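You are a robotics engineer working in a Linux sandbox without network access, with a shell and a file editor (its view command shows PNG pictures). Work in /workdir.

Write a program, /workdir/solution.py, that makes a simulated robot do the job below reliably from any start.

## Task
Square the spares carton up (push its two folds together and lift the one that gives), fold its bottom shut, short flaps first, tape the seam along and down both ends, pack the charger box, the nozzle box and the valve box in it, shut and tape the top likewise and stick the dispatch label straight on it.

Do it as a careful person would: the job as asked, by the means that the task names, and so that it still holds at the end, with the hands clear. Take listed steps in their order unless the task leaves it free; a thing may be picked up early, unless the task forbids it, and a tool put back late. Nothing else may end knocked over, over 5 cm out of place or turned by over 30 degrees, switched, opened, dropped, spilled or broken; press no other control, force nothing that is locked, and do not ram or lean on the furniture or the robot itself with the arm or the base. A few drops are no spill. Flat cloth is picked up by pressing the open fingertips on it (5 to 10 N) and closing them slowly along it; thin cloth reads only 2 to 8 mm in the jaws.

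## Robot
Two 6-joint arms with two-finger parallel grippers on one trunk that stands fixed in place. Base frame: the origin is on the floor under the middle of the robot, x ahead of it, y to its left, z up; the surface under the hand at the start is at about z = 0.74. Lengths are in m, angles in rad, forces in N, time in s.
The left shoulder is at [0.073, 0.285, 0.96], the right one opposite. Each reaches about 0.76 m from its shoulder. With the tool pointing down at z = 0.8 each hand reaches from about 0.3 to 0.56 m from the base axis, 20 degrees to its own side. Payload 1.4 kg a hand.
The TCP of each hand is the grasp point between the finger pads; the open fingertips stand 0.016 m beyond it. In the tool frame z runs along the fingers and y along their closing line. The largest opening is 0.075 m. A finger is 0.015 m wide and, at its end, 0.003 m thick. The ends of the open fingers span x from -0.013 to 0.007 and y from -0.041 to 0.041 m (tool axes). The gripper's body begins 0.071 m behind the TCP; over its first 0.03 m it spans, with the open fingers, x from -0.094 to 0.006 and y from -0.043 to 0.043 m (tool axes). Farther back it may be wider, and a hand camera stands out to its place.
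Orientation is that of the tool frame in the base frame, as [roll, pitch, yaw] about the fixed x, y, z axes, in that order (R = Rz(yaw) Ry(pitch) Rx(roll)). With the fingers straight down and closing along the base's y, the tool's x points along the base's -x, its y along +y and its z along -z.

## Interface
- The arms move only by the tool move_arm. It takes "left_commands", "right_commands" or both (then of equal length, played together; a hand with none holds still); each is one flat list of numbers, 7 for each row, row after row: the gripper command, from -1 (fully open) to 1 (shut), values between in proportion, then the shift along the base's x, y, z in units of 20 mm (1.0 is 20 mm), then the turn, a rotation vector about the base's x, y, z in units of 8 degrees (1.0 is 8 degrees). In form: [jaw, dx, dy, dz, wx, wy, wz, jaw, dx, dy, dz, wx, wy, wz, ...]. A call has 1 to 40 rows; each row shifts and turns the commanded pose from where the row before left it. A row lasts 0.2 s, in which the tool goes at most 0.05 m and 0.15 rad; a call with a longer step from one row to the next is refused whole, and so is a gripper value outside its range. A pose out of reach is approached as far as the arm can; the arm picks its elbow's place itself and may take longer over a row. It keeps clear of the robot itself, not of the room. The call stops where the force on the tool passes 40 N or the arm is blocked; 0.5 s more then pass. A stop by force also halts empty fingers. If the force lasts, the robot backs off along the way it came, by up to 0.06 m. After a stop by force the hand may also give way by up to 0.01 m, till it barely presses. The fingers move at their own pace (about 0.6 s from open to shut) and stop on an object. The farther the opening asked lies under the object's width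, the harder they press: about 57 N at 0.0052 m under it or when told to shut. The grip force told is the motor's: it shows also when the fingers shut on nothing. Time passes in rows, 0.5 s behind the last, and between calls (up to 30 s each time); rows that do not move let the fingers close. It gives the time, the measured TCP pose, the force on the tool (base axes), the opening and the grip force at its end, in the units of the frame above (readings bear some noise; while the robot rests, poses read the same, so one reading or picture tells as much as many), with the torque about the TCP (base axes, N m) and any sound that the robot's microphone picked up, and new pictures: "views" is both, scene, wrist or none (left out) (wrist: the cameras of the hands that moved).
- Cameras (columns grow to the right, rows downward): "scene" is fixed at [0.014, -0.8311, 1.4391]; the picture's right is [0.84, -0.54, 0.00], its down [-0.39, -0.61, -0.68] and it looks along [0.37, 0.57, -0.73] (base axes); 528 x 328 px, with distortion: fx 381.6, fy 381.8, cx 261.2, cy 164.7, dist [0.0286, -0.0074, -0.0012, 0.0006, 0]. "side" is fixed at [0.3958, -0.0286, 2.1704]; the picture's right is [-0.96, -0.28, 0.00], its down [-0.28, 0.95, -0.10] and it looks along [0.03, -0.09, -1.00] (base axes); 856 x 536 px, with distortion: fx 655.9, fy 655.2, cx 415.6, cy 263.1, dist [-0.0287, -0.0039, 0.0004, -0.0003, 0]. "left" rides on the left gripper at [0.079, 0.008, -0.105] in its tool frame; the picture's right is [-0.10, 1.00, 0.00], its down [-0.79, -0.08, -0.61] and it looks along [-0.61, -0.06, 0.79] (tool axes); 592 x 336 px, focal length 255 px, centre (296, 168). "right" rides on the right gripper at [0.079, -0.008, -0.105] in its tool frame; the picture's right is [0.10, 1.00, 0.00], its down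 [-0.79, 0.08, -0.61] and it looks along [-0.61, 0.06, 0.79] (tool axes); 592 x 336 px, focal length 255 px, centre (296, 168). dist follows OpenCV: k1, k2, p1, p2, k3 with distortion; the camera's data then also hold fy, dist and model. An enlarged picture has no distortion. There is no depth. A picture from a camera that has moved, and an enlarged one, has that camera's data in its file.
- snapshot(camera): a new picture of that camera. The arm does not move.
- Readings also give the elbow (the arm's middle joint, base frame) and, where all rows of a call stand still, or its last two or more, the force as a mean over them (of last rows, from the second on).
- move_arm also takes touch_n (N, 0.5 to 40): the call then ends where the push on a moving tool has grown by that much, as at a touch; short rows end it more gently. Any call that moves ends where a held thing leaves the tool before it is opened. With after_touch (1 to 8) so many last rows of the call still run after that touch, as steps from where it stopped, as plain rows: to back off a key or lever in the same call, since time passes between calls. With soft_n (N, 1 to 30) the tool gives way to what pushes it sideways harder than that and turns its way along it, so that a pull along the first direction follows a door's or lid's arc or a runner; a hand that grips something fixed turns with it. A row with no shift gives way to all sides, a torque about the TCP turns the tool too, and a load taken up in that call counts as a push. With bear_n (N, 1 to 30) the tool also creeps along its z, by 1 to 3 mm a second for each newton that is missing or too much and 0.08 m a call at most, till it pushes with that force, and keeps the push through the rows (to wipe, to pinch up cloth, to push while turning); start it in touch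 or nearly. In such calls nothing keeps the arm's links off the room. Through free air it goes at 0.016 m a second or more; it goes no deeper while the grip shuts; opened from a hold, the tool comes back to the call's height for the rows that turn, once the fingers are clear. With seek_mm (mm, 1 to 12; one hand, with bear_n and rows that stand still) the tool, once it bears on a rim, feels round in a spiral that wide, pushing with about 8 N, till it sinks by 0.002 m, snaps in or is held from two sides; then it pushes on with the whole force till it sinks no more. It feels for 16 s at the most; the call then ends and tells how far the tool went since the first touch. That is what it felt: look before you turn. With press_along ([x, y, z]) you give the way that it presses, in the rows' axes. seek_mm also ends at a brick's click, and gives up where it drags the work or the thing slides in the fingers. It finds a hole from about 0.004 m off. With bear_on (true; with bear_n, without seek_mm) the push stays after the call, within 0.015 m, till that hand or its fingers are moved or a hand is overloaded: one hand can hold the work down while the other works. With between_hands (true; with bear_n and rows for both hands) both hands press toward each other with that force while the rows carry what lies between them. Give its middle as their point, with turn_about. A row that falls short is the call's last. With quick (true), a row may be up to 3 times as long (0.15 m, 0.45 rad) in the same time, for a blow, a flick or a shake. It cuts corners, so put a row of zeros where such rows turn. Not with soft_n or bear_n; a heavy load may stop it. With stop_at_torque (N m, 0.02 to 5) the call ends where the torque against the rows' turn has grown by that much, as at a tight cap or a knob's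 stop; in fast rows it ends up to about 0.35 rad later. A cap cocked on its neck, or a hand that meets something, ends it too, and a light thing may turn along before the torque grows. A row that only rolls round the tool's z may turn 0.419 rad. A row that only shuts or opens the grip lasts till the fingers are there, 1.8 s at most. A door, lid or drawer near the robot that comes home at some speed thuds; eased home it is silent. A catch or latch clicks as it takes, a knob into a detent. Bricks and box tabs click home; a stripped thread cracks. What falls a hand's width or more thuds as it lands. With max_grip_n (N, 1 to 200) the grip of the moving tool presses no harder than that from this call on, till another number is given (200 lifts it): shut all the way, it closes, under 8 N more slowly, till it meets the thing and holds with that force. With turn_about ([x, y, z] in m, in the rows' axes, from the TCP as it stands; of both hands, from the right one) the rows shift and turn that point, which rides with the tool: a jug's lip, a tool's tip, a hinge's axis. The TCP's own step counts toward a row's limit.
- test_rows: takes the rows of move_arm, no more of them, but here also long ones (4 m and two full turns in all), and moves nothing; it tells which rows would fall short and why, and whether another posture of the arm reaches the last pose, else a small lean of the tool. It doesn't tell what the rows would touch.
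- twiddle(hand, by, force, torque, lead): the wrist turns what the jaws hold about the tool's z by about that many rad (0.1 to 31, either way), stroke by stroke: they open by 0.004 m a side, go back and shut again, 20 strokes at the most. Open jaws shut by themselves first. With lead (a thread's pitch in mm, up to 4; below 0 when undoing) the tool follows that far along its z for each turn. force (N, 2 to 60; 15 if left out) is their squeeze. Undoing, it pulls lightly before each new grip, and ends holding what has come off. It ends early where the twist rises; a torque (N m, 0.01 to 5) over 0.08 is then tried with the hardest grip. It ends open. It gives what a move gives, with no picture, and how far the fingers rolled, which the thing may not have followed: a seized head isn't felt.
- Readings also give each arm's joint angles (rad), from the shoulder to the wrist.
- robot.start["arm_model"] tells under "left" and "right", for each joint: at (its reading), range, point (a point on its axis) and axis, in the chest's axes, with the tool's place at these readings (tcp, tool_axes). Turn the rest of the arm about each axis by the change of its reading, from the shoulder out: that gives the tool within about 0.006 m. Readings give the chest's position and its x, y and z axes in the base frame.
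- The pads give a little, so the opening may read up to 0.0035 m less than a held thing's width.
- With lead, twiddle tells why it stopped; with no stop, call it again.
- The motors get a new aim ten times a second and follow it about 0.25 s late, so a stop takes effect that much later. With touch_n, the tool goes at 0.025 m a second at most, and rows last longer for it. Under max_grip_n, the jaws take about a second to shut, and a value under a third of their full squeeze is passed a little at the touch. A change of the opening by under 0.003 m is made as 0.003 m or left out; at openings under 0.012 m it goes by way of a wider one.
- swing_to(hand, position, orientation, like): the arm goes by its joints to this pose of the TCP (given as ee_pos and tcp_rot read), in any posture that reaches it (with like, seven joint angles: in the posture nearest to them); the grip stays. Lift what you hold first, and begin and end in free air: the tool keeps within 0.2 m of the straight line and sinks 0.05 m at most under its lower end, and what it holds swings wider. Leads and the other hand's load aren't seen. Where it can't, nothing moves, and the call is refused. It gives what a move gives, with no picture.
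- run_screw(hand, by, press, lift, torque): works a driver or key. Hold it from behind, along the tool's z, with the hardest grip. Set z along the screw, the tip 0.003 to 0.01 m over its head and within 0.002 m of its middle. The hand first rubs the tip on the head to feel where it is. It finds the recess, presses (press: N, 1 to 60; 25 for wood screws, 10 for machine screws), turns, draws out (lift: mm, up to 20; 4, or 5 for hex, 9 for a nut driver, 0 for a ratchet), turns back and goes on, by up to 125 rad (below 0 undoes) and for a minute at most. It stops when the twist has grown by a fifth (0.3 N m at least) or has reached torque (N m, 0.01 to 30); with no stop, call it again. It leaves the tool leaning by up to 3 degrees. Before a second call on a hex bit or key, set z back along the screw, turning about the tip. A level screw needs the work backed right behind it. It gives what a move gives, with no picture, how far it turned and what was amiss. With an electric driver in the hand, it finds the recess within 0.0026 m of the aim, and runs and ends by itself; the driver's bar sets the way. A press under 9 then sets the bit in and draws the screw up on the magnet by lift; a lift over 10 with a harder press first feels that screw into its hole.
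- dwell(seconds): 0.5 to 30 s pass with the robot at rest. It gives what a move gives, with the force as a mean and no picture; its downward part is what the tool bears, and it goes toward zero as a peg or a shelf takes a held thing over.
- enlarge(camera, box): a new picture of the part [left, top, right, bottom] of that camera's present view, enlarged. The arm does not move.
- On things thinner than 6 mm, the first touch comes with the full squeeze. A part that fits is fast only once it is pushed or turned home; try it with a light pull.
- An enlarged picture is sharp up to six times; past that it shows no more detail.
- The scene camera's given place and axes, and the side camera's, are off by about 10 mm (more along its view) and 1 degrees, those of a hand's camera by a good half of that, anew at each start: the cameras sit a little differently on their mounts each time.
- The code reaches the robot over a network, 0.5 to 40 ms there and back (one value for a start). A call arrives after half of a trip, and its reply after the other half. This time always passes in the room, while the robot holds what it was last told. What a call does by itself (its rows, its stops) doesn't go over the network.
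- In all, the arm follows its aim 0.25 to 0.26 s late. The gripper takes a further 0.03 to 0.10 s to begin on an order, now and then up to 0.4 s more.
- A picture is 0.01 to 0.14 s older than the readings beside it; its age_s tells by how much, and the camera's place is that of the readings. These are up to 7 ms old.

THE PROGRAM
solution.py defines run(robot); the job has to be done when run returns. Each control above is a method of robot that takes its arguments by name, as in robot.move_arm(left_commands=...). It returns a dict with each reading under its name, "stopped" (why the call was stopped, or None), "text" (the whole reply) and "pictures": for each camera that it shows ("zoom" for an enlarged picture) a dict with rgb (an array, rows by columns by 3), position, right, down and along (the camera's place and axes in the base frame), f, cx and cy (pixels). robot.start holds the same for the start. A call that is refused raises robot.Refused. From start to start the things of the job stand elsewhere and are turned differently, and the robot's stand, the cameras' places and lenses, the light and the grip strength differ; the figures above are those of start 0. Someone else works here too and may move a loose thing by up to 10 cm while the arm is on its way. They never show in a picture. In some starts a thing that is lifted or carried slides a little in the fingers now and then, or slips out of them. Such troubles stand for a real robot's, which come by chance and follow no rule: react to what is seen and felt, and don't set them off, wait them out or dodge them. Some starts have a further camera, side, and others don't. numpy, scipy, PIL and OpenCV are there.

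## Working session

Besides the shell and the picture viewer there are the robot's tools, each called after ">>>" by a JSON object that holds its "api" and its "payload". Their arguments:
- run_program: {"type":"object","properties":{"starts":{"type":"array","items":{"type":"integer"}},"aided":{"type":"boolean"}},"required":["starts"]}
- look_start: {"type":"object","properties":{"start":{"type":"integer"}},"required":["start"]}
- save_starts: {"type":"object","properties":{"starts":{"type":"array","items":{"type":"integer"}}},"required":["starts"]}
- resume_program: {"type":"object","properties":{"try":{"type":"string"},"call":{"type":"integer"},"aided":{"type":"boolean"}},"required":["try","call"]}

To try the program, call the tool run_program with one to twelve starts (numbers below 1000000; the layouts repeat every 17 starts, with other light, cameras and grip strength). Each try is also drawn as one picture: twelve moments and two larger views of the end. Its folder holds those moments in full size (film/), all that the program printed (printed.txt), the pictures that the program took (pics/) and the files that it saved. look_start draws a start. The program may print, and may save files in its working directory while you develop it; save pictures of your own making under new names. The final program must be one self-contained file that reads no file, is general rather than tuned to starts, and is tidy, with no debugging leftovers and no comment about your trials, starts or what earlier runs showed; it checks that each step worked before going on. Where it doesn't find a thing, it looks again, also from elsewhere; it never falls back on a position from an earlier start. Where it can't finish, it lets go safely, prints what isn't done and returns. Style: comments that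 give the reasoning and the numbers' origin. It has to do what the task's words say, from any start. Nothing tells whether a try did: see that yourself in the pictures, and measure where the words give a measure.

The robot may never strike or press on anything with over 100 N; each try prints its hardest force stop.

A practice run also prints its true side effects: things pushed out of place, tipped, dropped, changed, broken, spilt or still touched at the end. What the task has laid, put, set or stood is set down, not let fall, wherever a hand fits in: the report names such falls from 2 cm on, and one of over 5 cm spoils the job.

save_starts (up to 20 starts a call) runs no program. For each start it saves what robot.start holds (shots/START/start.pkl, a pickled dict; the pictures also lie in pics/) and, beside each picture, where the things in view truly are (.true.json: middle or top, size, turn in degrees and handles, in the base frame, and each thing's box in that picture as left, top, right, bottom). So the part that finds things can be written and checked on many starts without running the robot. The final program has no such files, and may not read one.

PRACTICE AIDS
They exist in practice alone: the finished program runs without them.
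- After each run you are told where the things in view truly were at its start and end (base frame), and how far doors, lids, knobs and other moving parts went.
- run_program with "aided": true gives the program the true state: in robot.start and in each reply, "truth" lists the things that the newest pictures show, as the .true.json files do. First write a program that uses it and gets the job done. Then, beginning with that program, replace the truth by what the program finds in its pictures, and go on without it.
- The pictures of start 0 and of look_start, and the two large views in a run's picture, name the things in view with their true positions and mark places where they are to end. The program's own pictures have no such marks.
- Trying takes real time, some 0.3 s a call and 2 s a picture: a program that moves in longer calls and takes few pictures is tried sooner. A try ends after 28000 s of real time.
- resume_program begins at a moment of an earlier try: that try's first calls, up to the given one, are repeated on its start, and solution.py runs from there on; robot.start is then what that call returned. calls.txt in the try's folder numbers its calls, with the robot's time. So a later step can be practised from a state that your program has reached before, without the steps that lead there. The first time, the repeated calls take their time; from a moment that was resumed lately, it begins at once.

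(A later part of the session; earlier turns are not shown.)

```bash
cd /workdir && cat src/a_base.py src/b_arm.py
```

```text
from contextlib import suppress
from itertools import product

import cv2
import numpy as np
from scipy.ndimage import map_coordinates
from scipy.spatial import ConvexHull
from scipy.spatial.transform import Rotation

X, Y, Z = np.eye(3)
TABLE = 0.74                    # height of the work surface; the arms are calibrated against it
HANDS = ("left", "right")


class Trouble(Exception):
    """A step did not work out."""


# ---------------------------------------------------------------------------------------------
# Small geometry. Lengths are in m; angles are in degrees, except joint angles and rotation vectors.
# ---------------------------------------------------------------------------------------------

def vec(*values):
    return np.array(values, float)


def norm(v):
    return np.linalg.norm(v, axis=-1)


def unit(v):
    return np.asarray(v, float) / norm(v)[..., None]


def sin(degrees):
    return np.sin(np.radians(degrees))


def cos(degrees):
    return np.cos(np.radians(degrees))


def wrap(degrees, period=360):
    return (degrees + period / 2) % period - period / 2


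def bearing(v):
    return np.degrees(np.arctan2(v[1], v[0]))


def heading(yaw):
    return vec(cos(yaw), sin(yaw), 0)


def spin(axis, radians):
    """Rotation matrices about a unit axis, for one angle or an array of them."""
    x, y, z = axis
    k = np.array([[0, -z, y], [z, 0, -x], [-y, x, 0]])
    a = np.asarray(radians, float)[..., None, None]
    return np.eye(3) + np.sin(a) * k + (1 - np.cos(a)) * (k @ k)


def turn(axis, degrees):
    return spin(unit(axis), np.radians(degrees))


def rotvec(R):
    return Rotation.from_matrix(R).as_rotvec()


def matrix(v):
    return Rotation.from_rotvec(v).as_matrix()


def frame(z, x):
    """Axes (as columns) with this z, and x as near as can be to the one given."""
    z = unit(z)
    x = unit(x - z * (x @ z))
    return np.column_stack([x, np.cross(z, x), z])


def beads(a, b, ra, rb, n):
    """A row of n spheres [x, y, z, radius] from a to b."""
    return np.linspace([*a, ra], [*b, rb], n)


SIGNS = np.array([[i, j, k] for i in (-1, 1) for j in (-1, 1) for k in (-1, 1)])


class Block:
    """An oriented box: an obstacle for the planner, and a part of a model for the cameras."""

    def __init__(self, centre, axes, size):
        self.centre, self.axes, self.half = np.asarray(centre, float), axes, np.asarray(size, float) / 2

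    def corners(self):
        return self.centre + (SIGNS * self.half) @ self.axes.T

    def gap(self, spheres):
        d = np.abs((spheres[..., :3] - self.centre) @ self.axes) - self.half
        return norm(np.maximum(d, 0)) + np.minimum(d.max(-1), 0) - spheres[..., 3]

    def hides(self, eye, points):
        """Which points lie behind the block, seen from the eye."""
        start, rays = (eye - self.centre) @ self.axes, (points - eye) @ self.axes + 1e-9
        a, b = (-self.half - start) / rays, (self.half - start) / rays
        return np.maximum(np.minimum(a, b).max(-1), 0) < np.minimum(np.maximum(a, b).min(-1), 0.98)

    def spheres(self, radius):
        """Spheres that fill the block, for when a hand carries it."""
        reach = np.maximum(self.half - 0.7 * radius, 0)
        grid = np.meshgrid(*[np.linspace(-r, r, int(np.ceil(1.4 * r / radius)) + 1) for r in reach])
        points = self.centre + np.stack(grid, -1).reshape(-1, 3) @ self.axes.T
        return np.c_[points, np.full(len(points), radius)]


# ---------------------------------------------------------------------------------------------
# The arms
# ---------------------------------------------------------------------------------------------

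# Joint ranges and link lengths as robot.start["arm_model"] gives them (its third joint is a dummy).
RANGE = np.array([[-2.583, 3.019], [-1.535, 2.059], [0.035, 3.054], [-1.535, 1.535], [0.035, 3.106], [-2.059, 2.059]])
MOUNT, SHOULDER, UPPER, FORE, WRIST, HAND = vec(0.06, 0.3, 0.96), 0.02, 0.264, vec(0.245, 0, 0.06), 0.074, vec(0.1663, 0, -0.044)
TOOL_AXES = np.column_stack([-Z, Y, X])
TIP = 0.016                     # the fingertips stand this far beyond the TCP
OPEN = 0.075
MARGIN = 0.03                   # free moves keep this far from everything; the tool strays by half as much
# Each joint acts as a spring with dry friction: it stops short of its aim by LAG (rad) and gives
# way by torque / STIFFNESS. Both follow from commanded against measured angles.
LAG = vec(0.006, 0.013, 0.013, 0.017, 0.017, 0.016)
STIFFNESS = vec(80, 80, 80, 10, 10, 10)
STRAIN = 0.085                  # a tool that stays 0.1 m behind its command counts as blocked
# Spread of what the readings do not show: the arm's mounting (shift, tilt), the zeros of its
# joints, and its camera's mounting (shift, tilt). These 18 numbers are found anew at each start.
ERROR_SPREAD = np.repeat([0.007, 0.02, 0.03, 0.03, 0.005, 0.01], 3)


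def hand_spheres(opening):
    """The hand in tool axes: two wedge-shaped fingers, the body, and the camera on its stalk."""
    rows = []
    for s in (1, -1):
        y = s * opening / 2
        rows += [beads((-0.003, y + s * 0.002, 0.010), (-0.004, y + s * 0.011, -0.06), 0.008, 0.013, 6),
                 beads((-0.02, y + s * 0.005, -0.005), (-0.078, y + s * 0.011, -0.065), 0.007, 0.013, 5),
                 beads((-0.025, y + s * 0.008, -0.035), (-0.04, y + s * 0.011, -0.06), 0.012, 0.016, 2)]
    rows += [beads((x, -0.04, -0.088), (x, 0.04, -0.088), 0.021, 0.021, 3) for x in (-0.075, -0.044, -0.012)]
    rows += [beads((-0.044, 0, -0.12), (-0.044, 0, -0.166), 0.038, 0.04, 3),
             beads((0.01, 0, -0.112), (0.06, 0, -0.112), 0.01, 0.01, 4), [[0.087, 0, -0.112, 0.026]]]
    return np.vstack(rows)


class Way:
    """A waypoint: the TCP's true pose, the jaws' opening (None keeps it) and the force to push with."""

    def __init__(self, p, R, jaw=None, push=(0, 0, 0)):
        self.p, self.R, self.jaw, self.push = np.asarray(p, float), R, jaw, np.asarray(push, float)

    def shifted(self, by, jaw=None):
        return Way(self.p + by, self.R, self.jaw if jaw is None else jaw)

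    def back(self, distance, jaw=None):
        return self.shifted(-self.R[:, 2] * distance, jaw)


def tip_at(point, R, jaw=None, push=(0, 0, 0)):
    return Way(point - R[:, 2] * TIP, R, jaw, push)


def pointing(toward, tilt, roll=0):
    """Tool axes with the fingers tilted from straight down toward a bearing. At roll 0 the camera is on the low side."""
    return frame(heading(toward) * sin(tilt) - Z * cos(tilt), -heading(toward) * cos(tilt) - Z * sin(tilt)) @ turn(Z, roll)


def new_grasp(at, tool):
    """A grasp: the TCP's place and the tool's axes in the held thing's axes, and how far that has since slid and turned."""
    return dict(at=at, tool=tool, slid=np.zeros(3), turned=np.zeros(3))


def held(grasp):
    """The held thing's origin and axes, in tool axes."""
    axes = matrix(grasp["turned"]) @ grasp["tool"].T
    return grasp["slid"] - axes @ grasp["at"], axes


def holding(grasp, origin, axes, jaw=0, push=(0, 0, 0)):
    """The hand's waypoint for this pose of the held thing."""
    held_origin, held_axes = held(grasp)
    R = axes @ held_axes.T
    return Way(origin - R @ held_origin, R, jaw, push)


class Arm:
    """Kinematics of one arm, and what is known of its state."""

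    def __init__(self, name):
        self.name = name
        self.side = 1 if name == "right" else -1
        self.mount = MOUNT * vec(1, -self.side, 1)
        self.error = np.zeros(18)
        self.q = self.aim = self.command = None     # measured joints, wanted joints, last commanded pose
        self.width = self.jaw = OPEN                # measured and wanted opening
        self.drift = np.zeros(6)                    # which way each joint last went, -1 to 1
        self.bias = np.zeros(6)                     # what is left of the joints' lag, near one pose
        self.push = np.zeros(3)
        self.let_go()

    def let_go(self):
        """Forget the held thing: its spheres, its weight (N) and middle, and the point that pushes (tool axes)."""
        self.cargo, self.weight, self.weight_at, self.point = np.zeros((0, 4)), 0.0, np.zeros(3), Z * TIP

    def holds(self):
        return self.width > self.jaw + 0.0012

    def chain(self, q):
        """TCP, tool axes, and the joints' places and axes as the readings have them; q may be a stack."""
        s = self.side
        q = np.moveaxis(np.asarray(q, float), -1, 0)
        R1 = spin(Z, s * q[0])
        R2, R3, R4 = (R1 @ spin(Y, a) for a in np.cumsum([q[1], q[2] - np.pi / 2, q[3]], axis=0))
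        R5 = R4 @ spin(Z, -s * (q[4] - np.pi / 2))
        R6 = R5 @ spin(X, s * q[5])
        shoulder = self.mount + R1[..., 0] * SHOULDER
        elbow = shoulder + R2[..., 2] * UPPER
        wrist = elbow + R3 @ FORE
        knuckle = wrist + R4[..., 0] * WRIST
        places = np.stack([self.mount + 0 * elbow, shoulder, elbow, wrist, knuckle, knuckle], -2)
        axes = np.stack([s * R1[..., 2], R1[..., 1], R1[..., 1], R1[..., 1], -s * R4[..., 2], s * R5[..., 0]], -2)
        return knuckle + R6 @ HAND, R6 @ TOOL_AXES, places, axes

    def solve(self, p, R):
        """Inverse of chain (elbow up): the joint angles, and how much reach is to spare."""
        s, fore = self.side, norm(FORE)
        knuckle = p - R @ TOOL_AXES.T @ HAND - self.mount
        pan = np.arctan2(knuckle[1], knuckle[0])
        R6 = spin(Z, -pan) @ R @ TOOL_AXES.T
        pitch = (np.arctan2(-R6[2, 0], R6[0, 0]) + 2) % (2 * np.pi) - 2
        yaw = np.arcsin(np.clip(R6[1, 0], -1, 1))
        rest = spin(Z, -yaw) @ spin(Y, -pitch) @ R6
        out, up = norm(knuckle[:2]) - SHOULDER - WRIST * np.cos(pitch), knuckle[2] + WRIST * np.sin(pitch)
        span = np.hypot(out, up)
        bend = np.arccos(np.clip((span ** 2 - UPPER ** 2 - fore ** 2) / (2 * UPPER * fore), -1, 1))
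        q2 = np.arctan2(out, up) - np.arctan2(fore * np.sin(bend), UPPER + fore * np.cos(bend))
        q3 = bend + np.arctan2(FORE[2], FORE[0])
        q = vec(s * pan, q2, q3, pitch - q2 - q3 + np.pi / 2, np.pi / 2 - s * yaw, s * np.arctan2(rest[2, 1], rest[1, 1]))
        return q, UPPER + fore - span

    def true(self, q=None, error=None):
        """Where the TCP, the tool axes and the joints truly are at these readings."""
        e = self.error if error is None else error
        p, R, places, _ = self.chain((self.q if q is None else q) + e[6:12])
        tilt, origin = matrix(e[3:6]), self.mount + e[:3]
        return origin + (p - self.mount) @ tilt.T, tilt @ R, origin + (places - self.mount) @ tilt.T

    def joints(self, way):
        """The readings at which the TCP is truly at way, and the reach to spare."""
        tilt = matrix(self.error[3:6])
        q, spare = self.solve(self.mount + (way.p - self.mount - self.error[:3]) @ tilt, tilt.T @ way.R)
        return q - self.error[6:12], spare

    def ease(self, q, spare=1.0):
        """How far (rad) a posture is from the joints' ends; below 0 it cannot be taken.
        Near its ends the fifth joint folds the hand against the wrist, so it keeps 0.25 more."""
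        margin = np.minimum(q - RANGE[:, 0], RANGE[:, 1] - q) - vec(0, 0, 0, 0, 0.25, 0)
        return np.minimum(margin.min(-1), 10 * spare)

    def here(self, jaw=None, push=(0, 0, 0)):
        """The pose that the hand was last sent to."""
        return Way(*self.true(self.aim)[:2], jaw, push)

    def spheres(self, q=None, opening=None, laden=True):
        """The arm as spheres: 15 from the shoulder to the wrist, then the hand and what it holds."""
        p, R, places = self.true(q)
        hand = np.vstack([hand_spheres(self.width if opening is None else opening), self.cargo[:None if laden else 0]])
        mix = np.vstack([np.linspace(np.eye(6)[i], np.eye(6)[i + 1], n) for i, n in ((1, 5), (2, 7), (3, 3))])
        radii = np.r_[np.linspace(0.055, 0.05, 5), np.linspace(0.048, 0.04, 7), [0.042] * 3, hand[:, 3]]
        centres = np.concatenate([mix @ places, p[..., None, :] + hand[:, :3] @ np.swapaxes(R, -1, -2)], -2)
        return np.concatenate([centres, np.broadcast_to(radii[:, None], centres.shape[:-1] + (1,))], -1)

    def levers(self, q, point):
        """Joint torques per newton (6 x 3) for a force at this point of the tool."""
        p, R, places, axes = self.chain(q)
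        return np.cross(axes, p + R @ point - places)

    def give(self, q):
        """How far the pushing point gives way for each newton (3 x 3)."""
        levers = self.levers(q, self.point)
        return levers.T @ (levers / STIFFNESS[:, None])

    def bearable(self, push):
        """The push, cut down to what the soft joints can keep up."""
        return push / max(norm(self.give(self.aim) @ push) / STRAIN, 1)

    def sag(self, q):
        return LAG * self.drift + self.bias + self.levers(q, self.weight_at) @ Z * self.weight / STIFFNESS

    def command_for(self, q, push):
        """The pose to ask for so that the soft joints come to rest at q and push with that force."""
        self.drift = np.clip(self.drift + (q - self.aim) / 0.003, -1, 1)
        self.aim, self.push = q, push
        q = q + self.sag(q) + self.levers(q, self.point) @ push / STIFFNESS
        return self.chain(np.clip(q, RANGE[:, 0] + 0.005, RANGE[:, 1] - 0.005))[:2]

    def felt(self):
        """The force that the tool exerts, from how far the joints stay behind their command."""
        torque = (self.solve(*self.command)[0] - self.q - self.sag(self.q)) * STIFFNESS
        doubt = LAG * STIFFNESS
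        return np.linalg.lstsq(self.levers(self.q, self.point) / doubt[:, None], torque / doubt, rcond=None)[0]

    def tip(self, q=None):
        """Where the tool's pushing point is."""
        p, R, _ = self.true(q)
        return p + R @ self.point

    def miss(self):
        return self.tip() - self.tip(self.aim)


def sphere_gap(a, b):
    """Least gap between each set of spheres in the stack a and the spheres b."""
    square = (a[..., :3] ** 2).sum(-1)[..., None] + (b[..., :3] ** 2).sum(-1)[..., None, :] \
        - 2 * a[..., :3] @ np.swapaxes(b[..., :3], -1, -2)
    return (np.sqrt(np.maximum(square, 0)) - a[..., 3:] - b[..., None, :, 3]).min((-1, -2))


class Rig:
    """Moves both arms along true poses, and finds ways round obstacles."""

    def __init__(self, robot):
        self.robot = robot
        self.arms = {name: Arm(name) for name in HANDS}
        self.heard = ""
        self.random = np.random.default_rng(0)
        self.read(robot.start)
        self.restart()

    def read(self, reply):
        for name, arm in self.arms.items():
            if name + "_ee_pos" in reply:
                R = Rotation.from_euler("xyz", reply[name + "_tcp_rot"]).as_matrix()
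                arm.q = arm.solve(np.array(reply[name + "_ee_pos"]), R)[0]
                arm.width = reply[name + "_gripper_width"]

    def restart(self):
        """At the start and after a stop, both hands' commands begin from the measured poses."""
        for arm in self.arms.values():
            arm.aim, arm.command = arm.q, arm.chain(arm.q)[:2]
            arm.drift, arm.bias, arm.push = np.zeros(6), np.zeros(6), np.zeros(3)

    def call(self, control, **arguments):
        try:
            reply = getattr(self.robot, control)(**arguments)
        except self.robot.Refused as refusal:
            raise Trouble(f"{control} was refused: {refusal}")
        self.read(reply)
        self.heard += reply["text"]
        return reply

    def play(self, tracks, **options):
        """Send tracks of (joints, opening, push), one sample for each 0.2 s, as rows of move_arm."""
        count = len(next(iter(tracks.values())))
        rows = {name: [] for name in tracks}
        for i in range(count):
            steps = {}
            for name, track in tracks.items():
                arm = self.arms[name]
                q, arm.jaw, push = track[i]
                before, arm.command = arm.command, arm.command_for(q, push)
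                steps[name] = arm.command[0] - before[0], rotvec(arm.command[1] @ before[1].T)
            # A row may go 0.05 m and 0.15 rad; its units are 20 mm and 8 degrees.
            parts = int(max(max(norm(d) / 0.049, norm(r) / 0.148) for d, r in steps.values())) + 1
            for name, (d, r) in steps.items():
                rows[name] += [[1 - 2 * self.arms[name].jaw / OPEN, *(d / parts / 0.02), *(r / parts / np.radians(8))]] * parts
            if i == count - 1 or len(rows[name]) > 35:
                reply = self.call("move_arm", **{n + "_commands": np.ravel(r).tolist() for n, r in rows.items()}, **options)
                rows = {name: [] for name in tracks}
                if reply["stopped"]:
                    self.restart()
                    raise Trouble("a move was stopped: " + reply["stopped"])
                # Rows that fall short leave the command where the arm got to.
                for arm in [self.arms[name] for name in tracks if name + " hand out of reach" in reply["text"]]:
                    short = norm(arm.miss())
                    arm.aim = arm.q
                    arm.command = arm.command_for(arm.q, arm.push)
                    if short > 0.02:
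                        raise Trouble(f"the {arm.name} arm fell short")

    def move(self, speed=0.1, swivel=35, rate=20, wait=0, **ways):
        """Straight moves through waypoints (left=..., right=...), the hands keeping step with each other."""
        ways = {name: way if isinstance(way, list) else [way] for name, way in ways.items()}
        last = {name: arm.here(arm.jaw, arm.push) for name, arm in self.arms.items()}
        tracks = {name: [] for name in ways}
        for i in range(max(map(len, ways.values()))):
            legs = {name: (last[name], way[min(i, len(way) - 1)]) for name, way in ways.items()}
            seconds = max(max(norm(b.p - a.p) / speed, np.degrees(norm(rotvec(b.R @ a.R.T))) / swivel, norm(b.push - a.push) / rate)
                          for a, b in legs.values())
            count = int(seconds / 0.2 - 1e-6) + 1
            for name, (a, b) in legs.items():
                arm, jaw = self.arms[name], a.jaw if b.jaw is None else b.jaw
                for f in np.arange(1, count + 1) / count:
                    q, spare = arm.joints(Way(a.p + f * (b.p - a.p), matrix(f * rotvec(b.R @ a.R.T)) @ a.R))
                    if arm.ease(q, spare) < -0.15:
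                        raise Trouble(f"the {name} arm cannot reach {np.round(b.p, 2)}")
                    tracks[name].append((q, jaw, a.push + f * (b.push - a.push)))
                last[name] = Way(b.p, b.R, jaw, b.push)
        # The spheres are about 10 mm fatter than the arms.
        gap = sphere_gap(*[arm.spheres(np.array([arm.aim] + [q for q, _, _ in tracks.get(name, [])])) for name, arm in self.arms.items()])
        if gap.min() < min(gap[0] - 0.003, -0.012):
            raise Trouble("the arms would meet")
        self.play({name: track + track[-1:] * round(wait / 0.2) for name, track in tracks.items()})

    def grip(self, name, opening, force=200):
        """Work the jaws of a hand that stands still; gives the opening reached."""
        arm = self.arms[name]
        self.play({name: [(arm.aim, opening, arm.push)] * 4}, max_grip_n=force)
        return arm.width

    def trim(self, *names):
        """Take out what friction has left of the error, before fine work near this pose."""
        for name in names:
            arm = self.arms[name]
            short = arm.aim - arm.q
            # A joint that has to go back must first cross its friction band.
            back = (np.abs(short) > 0.004) & (short * arm.drift < 0)
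            arm.drift[back] = np.sign(short[back])
            arm.bias += short * np.where(back, 0.5, 1)
        self.play({name: [(self.arms[name].aim, self.arms[name].jaw, self.arms[name].push)] for name in names})

    def clearance(self, name, q, blocks, opening=None, touched=None):
        """Least gap, for a stack of postures, to the table, the blocks, the arm's own links and the other arm.
        For work on the blocks in touched, the fingers' last 3 cm may touch those and the table, the rest may
        brush them, and the other arm is left out."""
        arm = self.arms[name]
        body = spheres = arm.spheres(q, opening)
        gaps = [block.gap(spheres[..., 3:, :]).min(-1) for block in blocks] + [sphere_gap(spheres[..., 15:, :], spheres[..., :9, :])]
        if touched is None:
            gaps.append(sphere_gap(spheres, self.arms[HANDS[name == "left"]].spheres()))
        else:
            body = np.delete(spheres, 15 + np.flatnonzero(hand_spheres(0)[:, 2] > TIP - 0.04), axis=-2)
            gaps += [block.gap(body).min(-1) + 0.006 for block in touched]
        return np.min(gaps + [(body[..., 2] - body[..., 3]).min(-1) - TABLE], axis=0)

    def way_out(self, name, q, blocks, opening):
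        """A posture with more room that can be reached from q by a short straight shift which comes no nearer to anything."""
        arm = self.arms[name]
        gap, (p, R, _) = self.clearance(name, q, blocks, opening), arm.true(q)
        if gap > MARGIN:
            return q
        shifts = [0.06 * unit(d) for d in [-R[:, 2], *(np.array(list(np.ndindex(3, 3, 3))) - 1)] if d.any()]
        ends, spare = map(np.array, zip(*[arm.joints(Way(p + shift, R)) for shift in shifts]))
        lines = np.linspace(q, ends, 9)[1:]
        gaps = self.clearance(name, lines, blocks, opening)
        merit = np.minimum(gaps, MARGIN + 0.004) + 2 * np.minimum(np.minimum.accumulate(gaps) - gap, 0) - 0.0005 * np.arange(8)[:, None]
        merit = np.where(arm.ease(lines) >= min(arm.ease(q), 0.05), merit, -1) - (spare < 0)
        return lines[np.unravel_index(merit.argmax(), merit.shape)] if merit.max() > gap else q

    def route(self, name, ends, blocks, opening):
        """Joint postures from one end to the other that keep the margin; nearer only where the ends are."""
        arm = self.arms[name]
        end_gap = self.clearance(name, ends, blocks, opening)

        def free(a, b):
            q = np.linspace(a, b, int(np.abs(b - a).max() / 0.04) + 2)
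            wanted = (end_gap - 0.004 + 0.06 * np.abs(q[:, None] - ends).max(-1)).min(-1)
            return (self.clearance(name, q, blocks, opening) >= np.minimum(wanted, MARGIN)).all()

        if free(*ends):
            return list(ends)
        # Two trees of postures grow from the ends till they meet; then corners are cut.
        trees = [[(q, None)] for q in ends]
        for i in range(1500):
            tree, facing = trees[i % 2], trees[1 - i % 2]
            target = np.clip(ends[i % 2] + self.random.normal(0, self.random.choice([0.2, 0.5, 1.0]), 6), *RANGE.T)
            near = min(tree, key=lambda node: norm(node[0] - target))
            q = near[0] + (target - near[0]) * min(1, 0.6 / norm(target - near[0]))
            if arm.ease(q) < 0.1 or not free(near[0], q):
                continue
            tree.append((q, near))
            met = min(facing, key=lambda node: norm(node[0] - q))
            if free(q, met[0]):
                break
        else:
            raise Trouble(f"no free way for the {name} arm")
        path = []
        for node in (tree[-1], met)[::1 - 2 * (i % 2)]:
            path.reverse()
            while node:
                path.append(node[0])
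                node = node[1]
        for _ in range(60):
            if len(path) > 2:
                i, j = np.sort(self.random.choice(len(path) - 1, 2, replace=False))
                a, b = (path[k] + (path[k + 1] - path[k]) * self.random.random() for k in (i, j))
                if free(a, b):
                    path[i + 1:j + 1] = [a, b]
        return path

    def travel(self, name, goal, blocks, jaw=None, pace=1.0):
        """Go through free air to a waypoint or a posture."""
        arm = self.arms[name]
        if isinstance(goal, Way):
            jaw = goal.jaw if jaw is None else jaw
            goal, spare = arm.joints(goal)
            if arm.ease(goal, spare) < -0.15:
                raise Trouble(f"the {name} arm cannot reach its goal")
        jaw = arm.jaw if jaw is None else jaw
        opening = max(jaw, arm.width)
        ends = np.array([self.way_out(name, q, blocks, opening) for q in (arm.aim, goal)])
        track = []
        # 0.2 m/s and 0.65 rad/s stay within what a row allows; near things it goes at under half of that.
        # The arm trails its command, so it waits at each corner, and takes 0.6 s to come to rest at the end.
        for path, share, rest in (([arm.aim, ends[0]], 0.45, 1), (self.route(name, ends, blocks, opening), pace, 2), ([ends[1], goal], 0.45, 3)):
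            dense = np.vstack([np.linspace(a, b, 20) for a, b in zip(path, path[1:])])
            p, R = arm.chain(dense)[:2]
            seconds = np.r_[0, np.cumsum(np.maximum(norm(np.diff(p, axis=0)) / 0.2, norm(rotvec(R[1:] @ np.swapaxes(R[:-1], 1, 2))) / 0.65))] / share
            times = np.linspace(0, seconds[-1], int(seconds[-1] / 0.2) + 2)[1:]
            if seconds[-1] > 1e-6:
                track += list(np.column_stack([np.interp(times, seconds, c) for c in dense.T])) + [path[-1]] * rest
        arm.bias = np.zeros(6)
        self.play({name: [(q, jaw, np.zeros(3)) for q in track + [goal]]})
```

```bash
cd /workdir && cat src/d_things.py src/e_look.py
```

```text
# ---------------------------------------------------------------------------------------------
# The things of the job, with their sizes as measured
# ---------------------------------------------------------------------------------------------

LENGTH, WIDTH, BOARD, FLAP = 0.24, 0.17, 0.0035, 0.087      # inside length and width of the carton
SHORT_WALL, LONG_WALL = 0.093, 0.101                        # the long flaps hinge one board higher
FLAPS = ("left end", "right end", "near", "far")                 # two short flaps, then two long ones


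class Carton:
    """The carton from its values: x, y, yaw, shear (the angle at its left fold) and the upper flaps' angles.

    u runs along its length to the robot's right, w across it away from the robot. It is either "lying" on a long
    wall, with the end that will be the upper one toward the robot, or stands on its other end, which may be "sealed".
    Own axes: u, across, and along the tube toward the upper flaps. Flaps stand at 0 and are shut at 90."""

    def __init__(self, values):
        self.values = values
        self.yaw, self.shear, self.lying, self.sealed = (values[key] for key in ("yaw", "shear", "lying", "sealed"))
        self.foot = LONG_WALL / 2 + (BOARD / 2 if self.sealed else FLAP)        # from the middle to the end that it stands on
        self.u = heading(self.yaw)
        self.w = np.cross(Z, self.u)
        if self.lying:
            self.axes, height = np.column_stack([self.u, Z, -self.w]), BOARD + WIDTH / 2 * sin(self.shear)
        else:
            self.axes, height = np.column_stack([self.u, self.w, Z]), self.foot
        self.centre = vec(values["x"], values["y"], TABLE + height)
        self.top = self.centre + Z * (LONG_WALL + BOARD) / 2        # the middle of the shut top

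    def wall(self, name):
        """A wall's middle, its direction along, its inward normal, its length and its height."""
        u, v, n = self.axes.T
        slant = u * cos(self.shear) + v * sin(self.shear)
        sign = -1 if name in FLAPS[::2] else 1
        if name in FLAPS[:2]:
            inward = -sign * np.cross(slant, n)
            return self.centre + sign * u * LENGTH / 2 - inward * BOARD / 2, slant, inward, WIDTH, SHORT_WALL
        return self.centre + sign * (slant * WIDTH / 2 + v * BOARD / 2), u, -sign * v, LENGTH, LONG_WALL

    def flap(self, name, angle=None, end=1):
        """A flap's hinge, its direction from the hinge to its edge, and the normal along which it is folded."""
        middle, _, inward, _, height = self.wall(name)
        n, a = self.axes[:, 2] * end, self.values[name] if angle is None else angle
        return middle + n * height / 2, n * cos(a) + inward * sin(a), inward * cos(a) - n * sin(a)

    def blocks(self, *without):
        """Its walls and flaps, but for these upper flaps."""
        blocks = []
        for name in FLAPS:
            middle, along, inward, length, height = self.wall(name)
            blocks.append(Block(middle, np.column_stack([along, self.axes[:, 2], inward]), (length, height, BOARD)))
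            for end, angle in ((1, None), (-1, 90 * self.sealed))[name in without:]:
                hinge, out, normal = self.flap(name, angle, end)
                blocks.append(Block(hinge + out * FLAP / 2, np.column_stack([along, out, normal]), (length - 0.004, FLAP, BOARD)))
        return blocks

    def points(self):
        """Points 3 cm apart all over its boards."""
        return np.vstack([block.spheres(0.02)[:, :3] for block in self.blocks()] + [block.corners() for block in self.blocks()])

    def but(self, **changes):
        return Carton(dict(self.values, **changes))


def carton_model(values):
    return [(block.corners(), "card") for block in Carton(values).blocks()]


def flat_carton(x, y, yaw):
    return dict(dict.fromkeys(FLAPS, 0.0), x=x, y=y, yaw=yaw, shear=2.2, lying=True, sealed=False)


def placed(values, offset, size):
    """A block that stands on the table, offset (along, across) from the place in values."""
    axes = turn(Z, values["yaw"])
    return Block(vec(values["x"], values["y"], values.get("floor", TABLE) + size[2] / 2) + axes @ vec(*offset, 0), axes, size)


def top_face(block):
    return block.corners()[1::2]


BOXES = {"charger box": ((0.105, 0.055, 0.040), "blue"), "nozzle box": ((0.085, 0.045, 0.032), "orange"),
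         "valve box": ((0.070, 0.050, 0.036), "white")}
LABEL, FEEDER, FEEDER_BACK = (0.114, 0.076), (0.118, 0.120, 0.075), 0.026   # the label's yaw points from its barcode to the feeder's back
LEAFLET = vec(0.193, 0.42, 0.265)                                           # a tent, its yaw from its front to its back


def box_parts(name, centre, axes):
    size, paint = BOXES[name]
    block = Block(centre, axes, size)
    # A white box's sides look dark in the shade, so only its top counts as white.
    return [(top_face(block) if paint == "white" else block.corners(), paint)]


def box_block(values):
    return placed(values, (0, 0), BOXES[values["name"]][0])


def box_model(values):
    block = box_block(values)
    return [(block.corners(), "thing")] + box_parts(values["name"], block.centre, block.axes)


def feeder_model(values):
    return [(placed(values, (FEEDER_BACK, 0), FEEDER).corners(), "thing"), (top_face(placed(values, (0, 0), (*LABEL, FEEDER[2]))), "white"),
            (top_face(placed(values, (0, 0), (*LABEL, FEEDER[2]))), "thing")]


def leaflet_front(values):
    depth, width, height = LEAFLET
    axes = turn(Z, values["yaw"]) @ turn(Y, np.degrees(np.arctan2(depth / 2, height)))
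    return Block(placed(values, (-depth / 4, 0), LEAFLET).centre, axes, (0.002, width, np.hypot(depth / 2, height)))


def leaflet_model(values):
    return [(leaflet_front(values).corners(), "white")]


# The tape gun's own axes: forward along the handle, toward the side that leads when taping, and along the roll.
# It lies on the table with the third pointing down.
HANDLE = Block((-0.095, 0.0175, 0), np.eye(3), (0.126, 0.022, 0.027))
ROLL, ROLL_RADIUS, HUB_RADIUS, GUN_HALF = vec(0.031, -0.007, 0), 0.054, 0.036, 0.029
ROLLER, ROLLER_RADIUS = vec(0.136, 0.053, 0), 0.012
CIRCLE = np.array([heading(a) for a in range(0, 360, 15)])
GUN_SPHERES = np.vstack([beads((-0.148, 0.0175, 0), (-0.04, 0.0175, 0), 0.017, 0.017, 7),
                         [[*(ROLL + 0.03 * c + Z * z), 0.025] for c in CIRCLE[::3] for z in (-0.006, 0.006)],
                         beads(ROLLER - Z * 0.018, ROLLER + Z * 0.018, 0.012, 0.012, 3),
                         beads((0.11, 0.035, -0.015), (0.11, 0.035, 0.015), 0.015, 0.015, 2), [[-0.04, -0.022, 0.018, 0.016]]])


def gun_parts(origin, axes):
    """The handle, the roll, and the hub that shows on one face of the roll."""
    parts = [(HANDLE.corners(), "red"), (np.vstack([ROLL + ROLL_RADIUS * CIRCLE + Z * z for z in (-0.025, 0.025)]), "roll"),
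             (ROLL + HUB_RADIUS * CIRCLE - Z * 0.025, "red")]
    return [(origin + corners @ axes.T, paint) for corners, paint in parts]


def lying_gun(values):
    return vec(values["x"], values["y"], TABLE + GUN_HALF), frame(-Z, heading(values["yaw"]))


def gun_model(values):
    return gun_parts(*lying_gun(values))


MODELS = dict(dict.fromkeys(BOXES, box_model), feeder=feeder_model, leaflet=leaflet_model, gun=gun_model, carton=carton_model)


def obstacle(name, values):
    """The blocks that the arms have to keep clear of."""
    if name == "carton":
        return Carton(values).blocks()
    if name == "leaflet":
        return [leaflet_front(values), placed(values, (LEAFLET[0] / 4, 0), LEAFLET * vec(0.5, 1, 1))]
    if name == "feeder":
        return [placed(values, (FEEDER_BACK, 0), FEEDER), Block(vec(values["x"], values["y"], TABLE + FEEDER[2]), turn(Z, values["yaw"]), (*LABEL, 0.002))]
    if name == "gun":
        return [placed(values, (-0.095, -0.0175), (0.126, 0.024, 0.045)), placed(values, (0.02, 0.007), (0.135, 0.11, 0.058)),
                placed(values, (0.115, -0.04), (0.07, 0.05, 0.058))]
    return [box_block(values)]


# ---------------------------------------------------------------------------------------------
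# Keeping track of the bench
# ---------------------------------------------------------------------------------------------

PARKED = vec(-0.3, -1.0, 2.2, 1.3, 1.57, 0)     # drawn back over its own mount, out of the fixed cameras' way
BODY = [Block((-0.04, 0, 1.1), np.eye(3), (0.16, 0.16, 0.9)), Block((0.055, 0, 0.87), np.eye(3), (0.23, 0.91, 0.05))]   # pole and plate
# Till the bench has been seen, the arms stay above anything low on it, and off its far part where tall things stand.
UNSEEN = [Block((0.5, 0, TABLE), np.eye(3), (0.6, 2, 0.2)), Block((0.9, 0, 0.8), np.eye(3), (0.72, 2, 0.6))]
NEAR_SPREAD = dict(x=0.02, y=0.02, yaw=8)
LOOSE = ("gun", *BOXES)


class Bench:
    """The robot, its cameras, and where everything is believed to be."""

    def __init__(self, robot):
        self.rig = Rig(robot)
        self.arms = self.rig.arms
        pictures = robot.start["pictures"]
        self.errors = {name: self.arms[name].error if name in HANDS else np.zeros(6) for name in pictures}
        self.first = {name: View(name, picture, self.arms, self.errors) for name, picture in pictures.items()}
        self.things, self.unseen, self.packed = {}, UNSEEN, []
        self.table_edge = None

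    def other(self, hand):
        return self.arms[HANDS[hand == "left"]]

    def blocks(self, *without):
        return BODY + self.unseen + [b for name, values in self.things.items() if name not in without for b in obstacle(name, values)]

    def travel(self, hand, goal, *without, **options):
        self.rig.travel(hand, goal, self.blocks(*without), **options)

    def park(self, *hands):
        for hand in hands:
            if norm(self.arms[hand].aim - PARKED) > 0.1:
                self.travel(hand, PARKED)

    def room(self, points, *without):
        """The least gap from each set of points to the things on the bench."""
        spheres = np.concatenate([points, 0 * points[..., :1]], -1)
        return np.min([block.gap(spheres).min(-1) for block in self.blocks(*without)], axis=0)

    def eases(self, hand, ways, *without, touched=(), beside=None):
        """How well a hand can take each of these waypoints: 1 with 0.3 rad and 15 mm to spare, below 0 not at all.
        Its fingertips may touch the blocks in touched; the other hand takes the waypoints in beside meanwhile."""
        arm, other = self.arms[hand], self.other(hand)
        q, spare = map(np.array, zip(*map(arm.joints, ways)))
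        strain = vec(*[norm(arm.give(posture) @ way.push) if way.push.any() else 0 for posture, way in zip(q, ways)])
        ease = np.minimum(arm.ease(q, spare) / 0.3, 1 - (strain - 0.7 * STRAIN) / STRAIN * 1.5)
        if ease.max() < -0.3:
            return ease - 3
        gap = self.rig.clearance(hand, q, self.blocks(*without), ways[0].jaw, touched)
        if beside:
            facing = other.spheres(np.array([other.joints(way)[0] for way in beside]), beside[0].jaw)
            gap = np.minimum(gap, sphere_gap(arm.spheres(q, ways[0].jaw), facing))
        return np.minimum(np.minimum(ease, gap / 0.015), 1) - 3 * (ease < -0.3)

    def comfort(self, *arguments, **options):
        return self.eases(*arguments, **options).min()

    def plan_turns(self, hand, path, options, cartons, beside=None):
        """Tool axes for each waypoint of path(axes), from the options [(cost, axes)], so that the hand has room beside
        the carton (as it is at each waypoint) and turns little. Gives them, and the least ease on the way."""
        costs, axes = map(np.array, zip(*options))
        paths = [path([R] * len(cartons)) for R in axes]
        apart = np.arccos(np.clip((np.einsum("aij,bij->ab", axes, axes) - 1) / 2, -1, 1))
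        total, eases, before = np.zeros(len(axes)), [], []
        for i, carton in enumerate(cartons):
            eases.append(self.eases(hand, [p[i] for p in paths], "carton", touched=carton.blocks(), beside=beside and beside[i] and [beside[i]]))
            through = total + 0.5 * apart + 3 * apart ** 2
            before.append(through.argmin(1))
            total = through.min(1) + costs + (1 - eases[-1]) ** 2
        chosen = [total.argmin()]
        for links in before[:0:-1]:
            chosen.insert(0, links[chosen[0]])
        return axes[chosen], min(ease[i] for ease, i in zip(eases, chosen))

    @staticmethod
    def choose(score, options):
        """Of the options (each with its cost first), the one that scores best after its cost, and its score."""
        best, best_score, best_net = None, -np.inf, -np.inf
        for cost, *option in sorted(options, key=lambda o: o[0]):
            if 1 - cost <= best_net:
                break
            value = score(*option)
            if value - cost > best_net:
                best, best_score, best_net = option, value, value - cost
        return best, best_score

    def snap(self, hand):
        """A picture from a hand's camera. It is older than its readings, so the arm has to be at rest."""
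        for _ in range(3):
            before = self.arms[hand].q
            picture = self.rig.call("snapshot", camera=hand)["pictures"][hand]
            if np.abs(self.arms[hand].q - before).max() < 0.002:
                break
            self.rig.call("dwell", seconds=0.5)
        return View(hand, picture, self.arms, self.errors)

    def zooms(self, point, radius):
        """Enlarged pictures round a point, from each fixed camera that has it in view."""
        views = []
        for name, view in self.first.items():
            uv = view.project(point)
            if name not in HANDS and ((uv > 0) & (uv < view.size)).all():
                half = min(view.f * radius / norm(point - view.place) / view.size[1], 0.5) * view.size
                uv = np.clip(uv, half, view.size - half)
                reply = self.rig.call("enlarge", camera=name, box=[int(v) for v in (*(uv - half), *(uv + half))])
                views.append(View(name, reply["pictures"]["zoom"], self.arms, self.errors))
        return views

    def vantages(self, hand, target, distances, heights=(45, 60, 78)):
        """Free postures in which the hand's camera has the target in the upper part of its picture, above the fingers."""
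        arm, camera = self.arms[hand], self.first[hand]
        postures = []
        for distance in distances:
            for height in heights:
                for around in range(0, 360, 20):
                    sight = heading(around) * cos(height) - Z * sin(height)
                    for roll in range(-90, 91, 30):
                        R = frame(sight, heading(around - 90)) @ turn(Z, roll) @ turn(X, -8) @ camera.axes.T
                        q, spare = arm.joints(Way(target - sight * distance - R @ camera.place, R))
                        if arm.ease(q, spare) > 0.1 and abs(q[0]) < 1.5:
                            postures.append(q)
        postures = np.reshape(postures, (-1, 6))
        postures = postures[self.rig.clearance(hand, postures, self.blocks()) > 0.035]
        if not len(postures):
            raise Trouble(f"the {hand} hand finds no place to look from")
        return postures

    def look(self, hand, target, distance=0.3, count=1, heights=(45, 60, 78), side=np.zeros(3)):
        """Pictures of the target from count places: the handiest one (on this side), and then others well apart from it."""
        arm = self.arms[hand]
        postures = self.vantages(hand, target, (distance, distance * 1.25), heights)
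        p, R, _ = arm.true(postures)
        sights = unit(target - p - R @ self.first[hand].place)
        views, cost = [], 8 * np.maximum(sights @ side, -0.6)
        for _ in range(count):
            best = np.argmin(cost + norm(postures - arm.aim))
            self.travel(hand, postures[best])
            views.append(self.snap(hand))
            cost += 8 * np.maximum(0, 0.6 - norm(sights - sights[best]))
        return views

    def find_flat(self, views):
        """The flat carton: a tan rectangle whose upper layer has its slots 35 mm from the middle, toward the left fold."""
        size = (LENGTH + WIDTH, LONG_WALL + 2 * FLAP)
        score, x, y, yaw = rectangles(views, "card", TABLE + 0.008, size, 0.03, wanted=1)[0]
        return flat_carton(x, y, yaw) if score > 0.35 else None

    def slots_first(self, views, values):
        """The flat carton's values, turned by half a turn if its slots lie on the other side."""
        carton, dark = Carton(values), []
        for along in (-0.035, 0.035):
            points = carton.centre + Z * 0.006 + np.outer(np.r_[-0.12:-0.06:8j, 0.06:0.12:8j], carton.w) + carton.u * along
            lines = points[:, None] + np.linspace(-0.012, 0.012, 25)[:, None] * carton.u
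            shades = np.vstack([sample(np.float32(v.rgb[..., 0]), v.project(lines[v.sees(points)])) for v in views])
            dark.append(np.mean(1 - shades.min(1) / (np.median(shades, axis=1) + 1)))
        return dict(values, yaw=wrap(values["yaw"] + 180 * (dark[1] > dark[0])))

    def calibrate(self):
        """Find the errors of both arms and all cameras, with the flat carton as the target."""
        self.park(*HANDS)
        middle = vec(0.45, -0.2, TABLE)
        views = self.zooms(middle, 1.0)
        carton = self.find_flat(views) or self.find_flat(views + self.look("right", middle, 0.4, 3))
        if not carton:
            raise Trouble("the flat carton was not found")
        middle = Carton(carton).centre
        self.park(*HANDS)
        views = self.zooms(middle, 0.3)
        for hand in HANDS[::-1]:
            # Twelve postures as unlike as can be show each joint's error to about 2 mm at the fingers.
            postures = self.vantages(hand, middle, (0.28, 0.36, 0.44), (38, 50, 65, 80))
            chosen = [postures[np.argmin(norm(postures - self.arms[hand].aim))]]
            while len(chosen) < 12:
                chosen.append(postures[np.argmax(np.min([norm((postures - q) * vec(2, 1.5, 1, 1, 1, 0.7)) for q in chosen], 0))])
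            while chosen:
                self.travel(hand, chosen.pop(np.argmin(norm(chosen - self.arms[hand].aim))))
                views.append(self.snap(hand))
            self.park(hand)
        spread = dict(x=0.03, y=0.03, yaw=6, **{v.camera: ERROR_SPREAD if v.camera in HANDS else FIXED_SPREAD for v in views})
        for reaches in ((0.05, 0.04, 0.025, 0.012), (0.05, 0.025, 0.012, 0.006, 0.004, 0.003)):
            carton = fit(views, carton_model, dict(carton, **{name: 0 * e for name, e in self.errors.items()}), spread, reaches)
            support, carton = carton.support, self.slots_first(views, flat_carton(carton["x"], carton["y"], carton["yaw"]))
        return (carton, views) if support > 0.7 else (None, views)

    def candidates(self, name, views):
        """Rough places at which a thing may be, from maps of its paint."""
        if name == "leaflet":
            return [search(views[::4], leaflet_model, dict(x=0.8, y=-0.2, yaw=0), 0.22, 35, 0.02)]
        if name == "gun":
            found = rectangles(views, "red", TABLE + 0.038, (0.126, 0.028), wanted=2)
            return [dict(zip("xy", vec(x, y, 0) - frame(-Z, heading(a)) @ HANDLE.centre), yaw=a)
                    for _, x, y, yaw in found for a in (yaw, yaw + 180)]
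        if name == "feeder":
            found = rectangles(views, "white", TABLE + FEEDER[2], LABEL, wanted=4)
            return [dict(x=x, y=y, yaw=a) for _, x, y, yaw in found for a in (yaw, yaw + 180)]
        size, paint = BOXES[name]
        found = rectangles(views, paint, TABLE + size[2], size[:2], allowed=self.clear_of(name), wanted=4)
        return [dict(name=name, x=x, y=y, yaw=a) for _, x, y, yaw in found for a in (yaw, yaw + 90)]

    def clear_of(self, name):
        """The cells of the map that lie over the table and under no other thing."""
        points = np.dstack([PLAN, np.full(PLAN.shape[:2], TABLE + 0.07), np.zeros(PLAN.shape[:2])])
        gaps = [b.gap(points) for other in ("leaflet", "feeder", "gun") if other != name and other in self.things
                for b in obstacle(other, self.things[other])]
        return (np.min(gaps + [PLAN[..., 0] - self.table_edge], 0) > 0.015)

    def find(self, name, views):
        """Find a thing anywhere in these views; None if nothing fits well."""
        for view in views:
            view.screens = BODY
        fits = [fit(views, MODELS[name], guess, NEAR_SPREAD) for guess in self.candidates(name, views)]
        best = max(fits, key=Fit.merit)
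        return best if best.support > 0.35 and best.count > 25 else None

    def refit(self, name, views, *variants, **spread):
        """Bring a thing's values up to date, from the last ones or variants of them. If it was moved, it is sought 13 cm round.
        Gives whether it was found."""
        model, spread = MODELS[name], dict(NEAR_SPREAD, **spread)
        guesses = [dict(self.things[name], **variant) for variant in variants or [{}]]
        for view in views:
            view.screens = self.blocks(name)
        best = max((fit(views, model, guess, spread) for guess in guesses), key=Fit.merit)
        if best.support < 0.6 and best.seen > 20:
            best = max([best] + [fit(views, model, search(views, model, guess, 0.13, 40), spread) for guess in guesses], key=Fit.merit)
        if name == "carton" and not best["lying"]:
            best = fit(views, model, self.read_flaps(views, best), dict(spread, shear=5 * (not best["sealed"])))
        if best.support > 0.4 and best.count > 20:
            self.things[name] = best
        return self.things[name] is best

    def read_flaps(self, views, values):
        """The carton's values with its upper flaps' angles measured by their free edges, which show even against other card."""
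        angles = np.arange(-70, 126, 1.5)
        for name in FLAPS[::-1]:
            carton = Carton(values)
            _, along, _, length, _ = carton.wall(name)
            hinge, out, normal = carton.flap(name, angles[:, None])
            score, edge = -np.abs(angles - values[name]) / 12, out * (FLAP - 0.001)
            for view in views:
                screens, view.screens = view.screens, view.screens + carton.blocks(name)
                for side in (-1, 1):
                    ends = [hinge + normal * side * BOARD / 2 + along * s * (length / 2 - 0.002) for s in (-1, 1)]
                    score += view.contrast(ends[0] + edge, ends[1] + edge) + 0.3 * sum(view.contrast(end + 0.3 * edge, end + edge) for end in ends)
                # Where a flap would show against the table or the room, the paint has to be card.
                face = hinge + (out * FLAP * 0.85)[:, None] + np.linspace(-0.45, 0.45, 16)[:, None] * along * length
                score -= (view.sees(face) * (1 - sample(view.paint("card"), view.project(face)))).sum(1)
                view.screens = screens
            if score.max() > 10:        # a flap that is hidden keeps its last value
                values = dict(values, **{name: angles[score.argmax()]})
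        return values

    def centre(self, name):
        return np.mean([block.centre for block in obstacle(name, self.things[name])], axis=0)

    def glance(self, target, *hands):
        """A last look before a touch, from where the hands are: has somebody moved the target or a thing near it?
        Small changes of the target are taken over."""
        views = [self.snap(hand) for hand in hands] + self.zooms(self.centre(target), 0.3)
        near = [name for name in self.things if name in LOOSE and norm(self.centre(name) - self.centre(target)) < 0.45]
        for name in dict.fromkeys([target] + near):
            before = self.things[name]
            if not self.refit(name, views) and name == target:
                raise Trouble(f"the {name} is not where it was")
            after, self.things[name] = self.things[name], self.things[name] if name == target else before
            shift = np.hypot(after["x"] - before["x"], after["y"] - before["y"])
            if shift > 0.025 or name == target and (shift > 0.015 or abs(after["yaw"] - before["yaw"]) > 12):
                self.things[name] = after
                raise Trouble(f"the {name} was moved")

    def see_held(self, hand, grasp, parts):
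        """Measure how a thing sits in the jaws: it can slide along them and turn about their closing line. Gives the grasp as it is."""
        def model(values):
            origin, axes = held(values)
            return parts(p + R @ origin, R @ axes)

        arm = self.arms[hand]
        views = [self.snap(hand)] + self.zooms(arm.here().p, 0.2)
        if not arm.holds():
            raise Trouble(f"the {hand} hand has lost its hold")
        p, R, _ = arm.true()
        for view in views:
            view.screens = self.blocks()
        spread = dict(slid=vec(0.015, 0.001, 0.008), turned=vec(0.02, 0.15, 0.02))
        best = max((fit(views, model, dict(grasp, slid=grasp["slid"] + X * d), spread) for d in (0, 0.02, 0.04, -0.02)), key=Fit.merit)
        self.note_gun(best, views, hand)
        return best if best.support > 0.35 else grasp

    def refresh(self, *names):
        """Look for these things anew, each with the hand on its side."""
        for hand in HANDS:
            own = [name for name in names if (name == "gun") == (hand == "right")]
            for count in (2, 3):
                if own:
                    middle = np.mean([self.centre(name) for name in own], axis=0)
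                    views = self.look(hand, middle, 0.32, count) + self.zooms(middle, 0.3)
                    own = [name for name in own if not self.refit(name, views)]
            for name in own:
                self.things[name] = self.find(name, views) or self.things[name]

    def back_off(self):
        """After a mishap: both hands let go, draw back along their fingers and park."""
        for hand, arm in self.arms.items():
            with suppress(Trouble):
                self.rig.restart()
                self.rig.grip(hand, OPEN if arm.holds() else arm.jaw)
                arm.let_go()
                self.rig.move(speed=0.06, **{hand: arm.here().back(0.04).shifted(Z * 0.015)})
        for hand in HANDS * 2:
            with suppress(Trouble):
                self.park(hand)

    def survey(self):
        """Calibrate, then find the table's edge and everything on the table."""
        for _ in range(3):      # a poor fit means that the carton was moved meanwhile
            carton, views = self.calibrate()
            if carton:
                break
        else:
            raise Trouble("the cameras could not be calibrated")
        self.things["carton"] = carton
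        for view in views:
            view.maps.pop("robot", None)
        middle = Carton(carton).centre
        views = views[::2] + self.zooms(middle, 1.0)
        covered = (plan_view(views, "table", TABLE)[0] + plan_view(views, "card", TABLE)[0])[:, np.abs(PLAN[0, :, 1] - middle[1]) < 0.45]
        self.table_edge = PLAN[np.argmax(np.median(covered, axis=1) > 0.6), 0, 0]
        for hand, names, spots in (("right", ("leaflet", "gun"), [(0.45, -0.6), (0.65, -0.3)]),
                                   ("left", ("feeder", *BOXES), [(0.35, 0.12), (0.55, 0.15)])):
            for count in (1, 3):
                missing = [name for name in names if name not in self.things]
                if missing:
                    views += [v for spot in spots for v in self.look(hand, vec(*spot, TABLE), 0.36, count)]
                for name in missing:
                    found = self.find(name, views)
                    if found:
                        self.things[name] = found
            self.park(hand)
        missing = [name for name in MODELS if name not in self.things]
        if missing:
            raise Trouble("not found: " + ", ".join(missing))
        self.unseen = []
```

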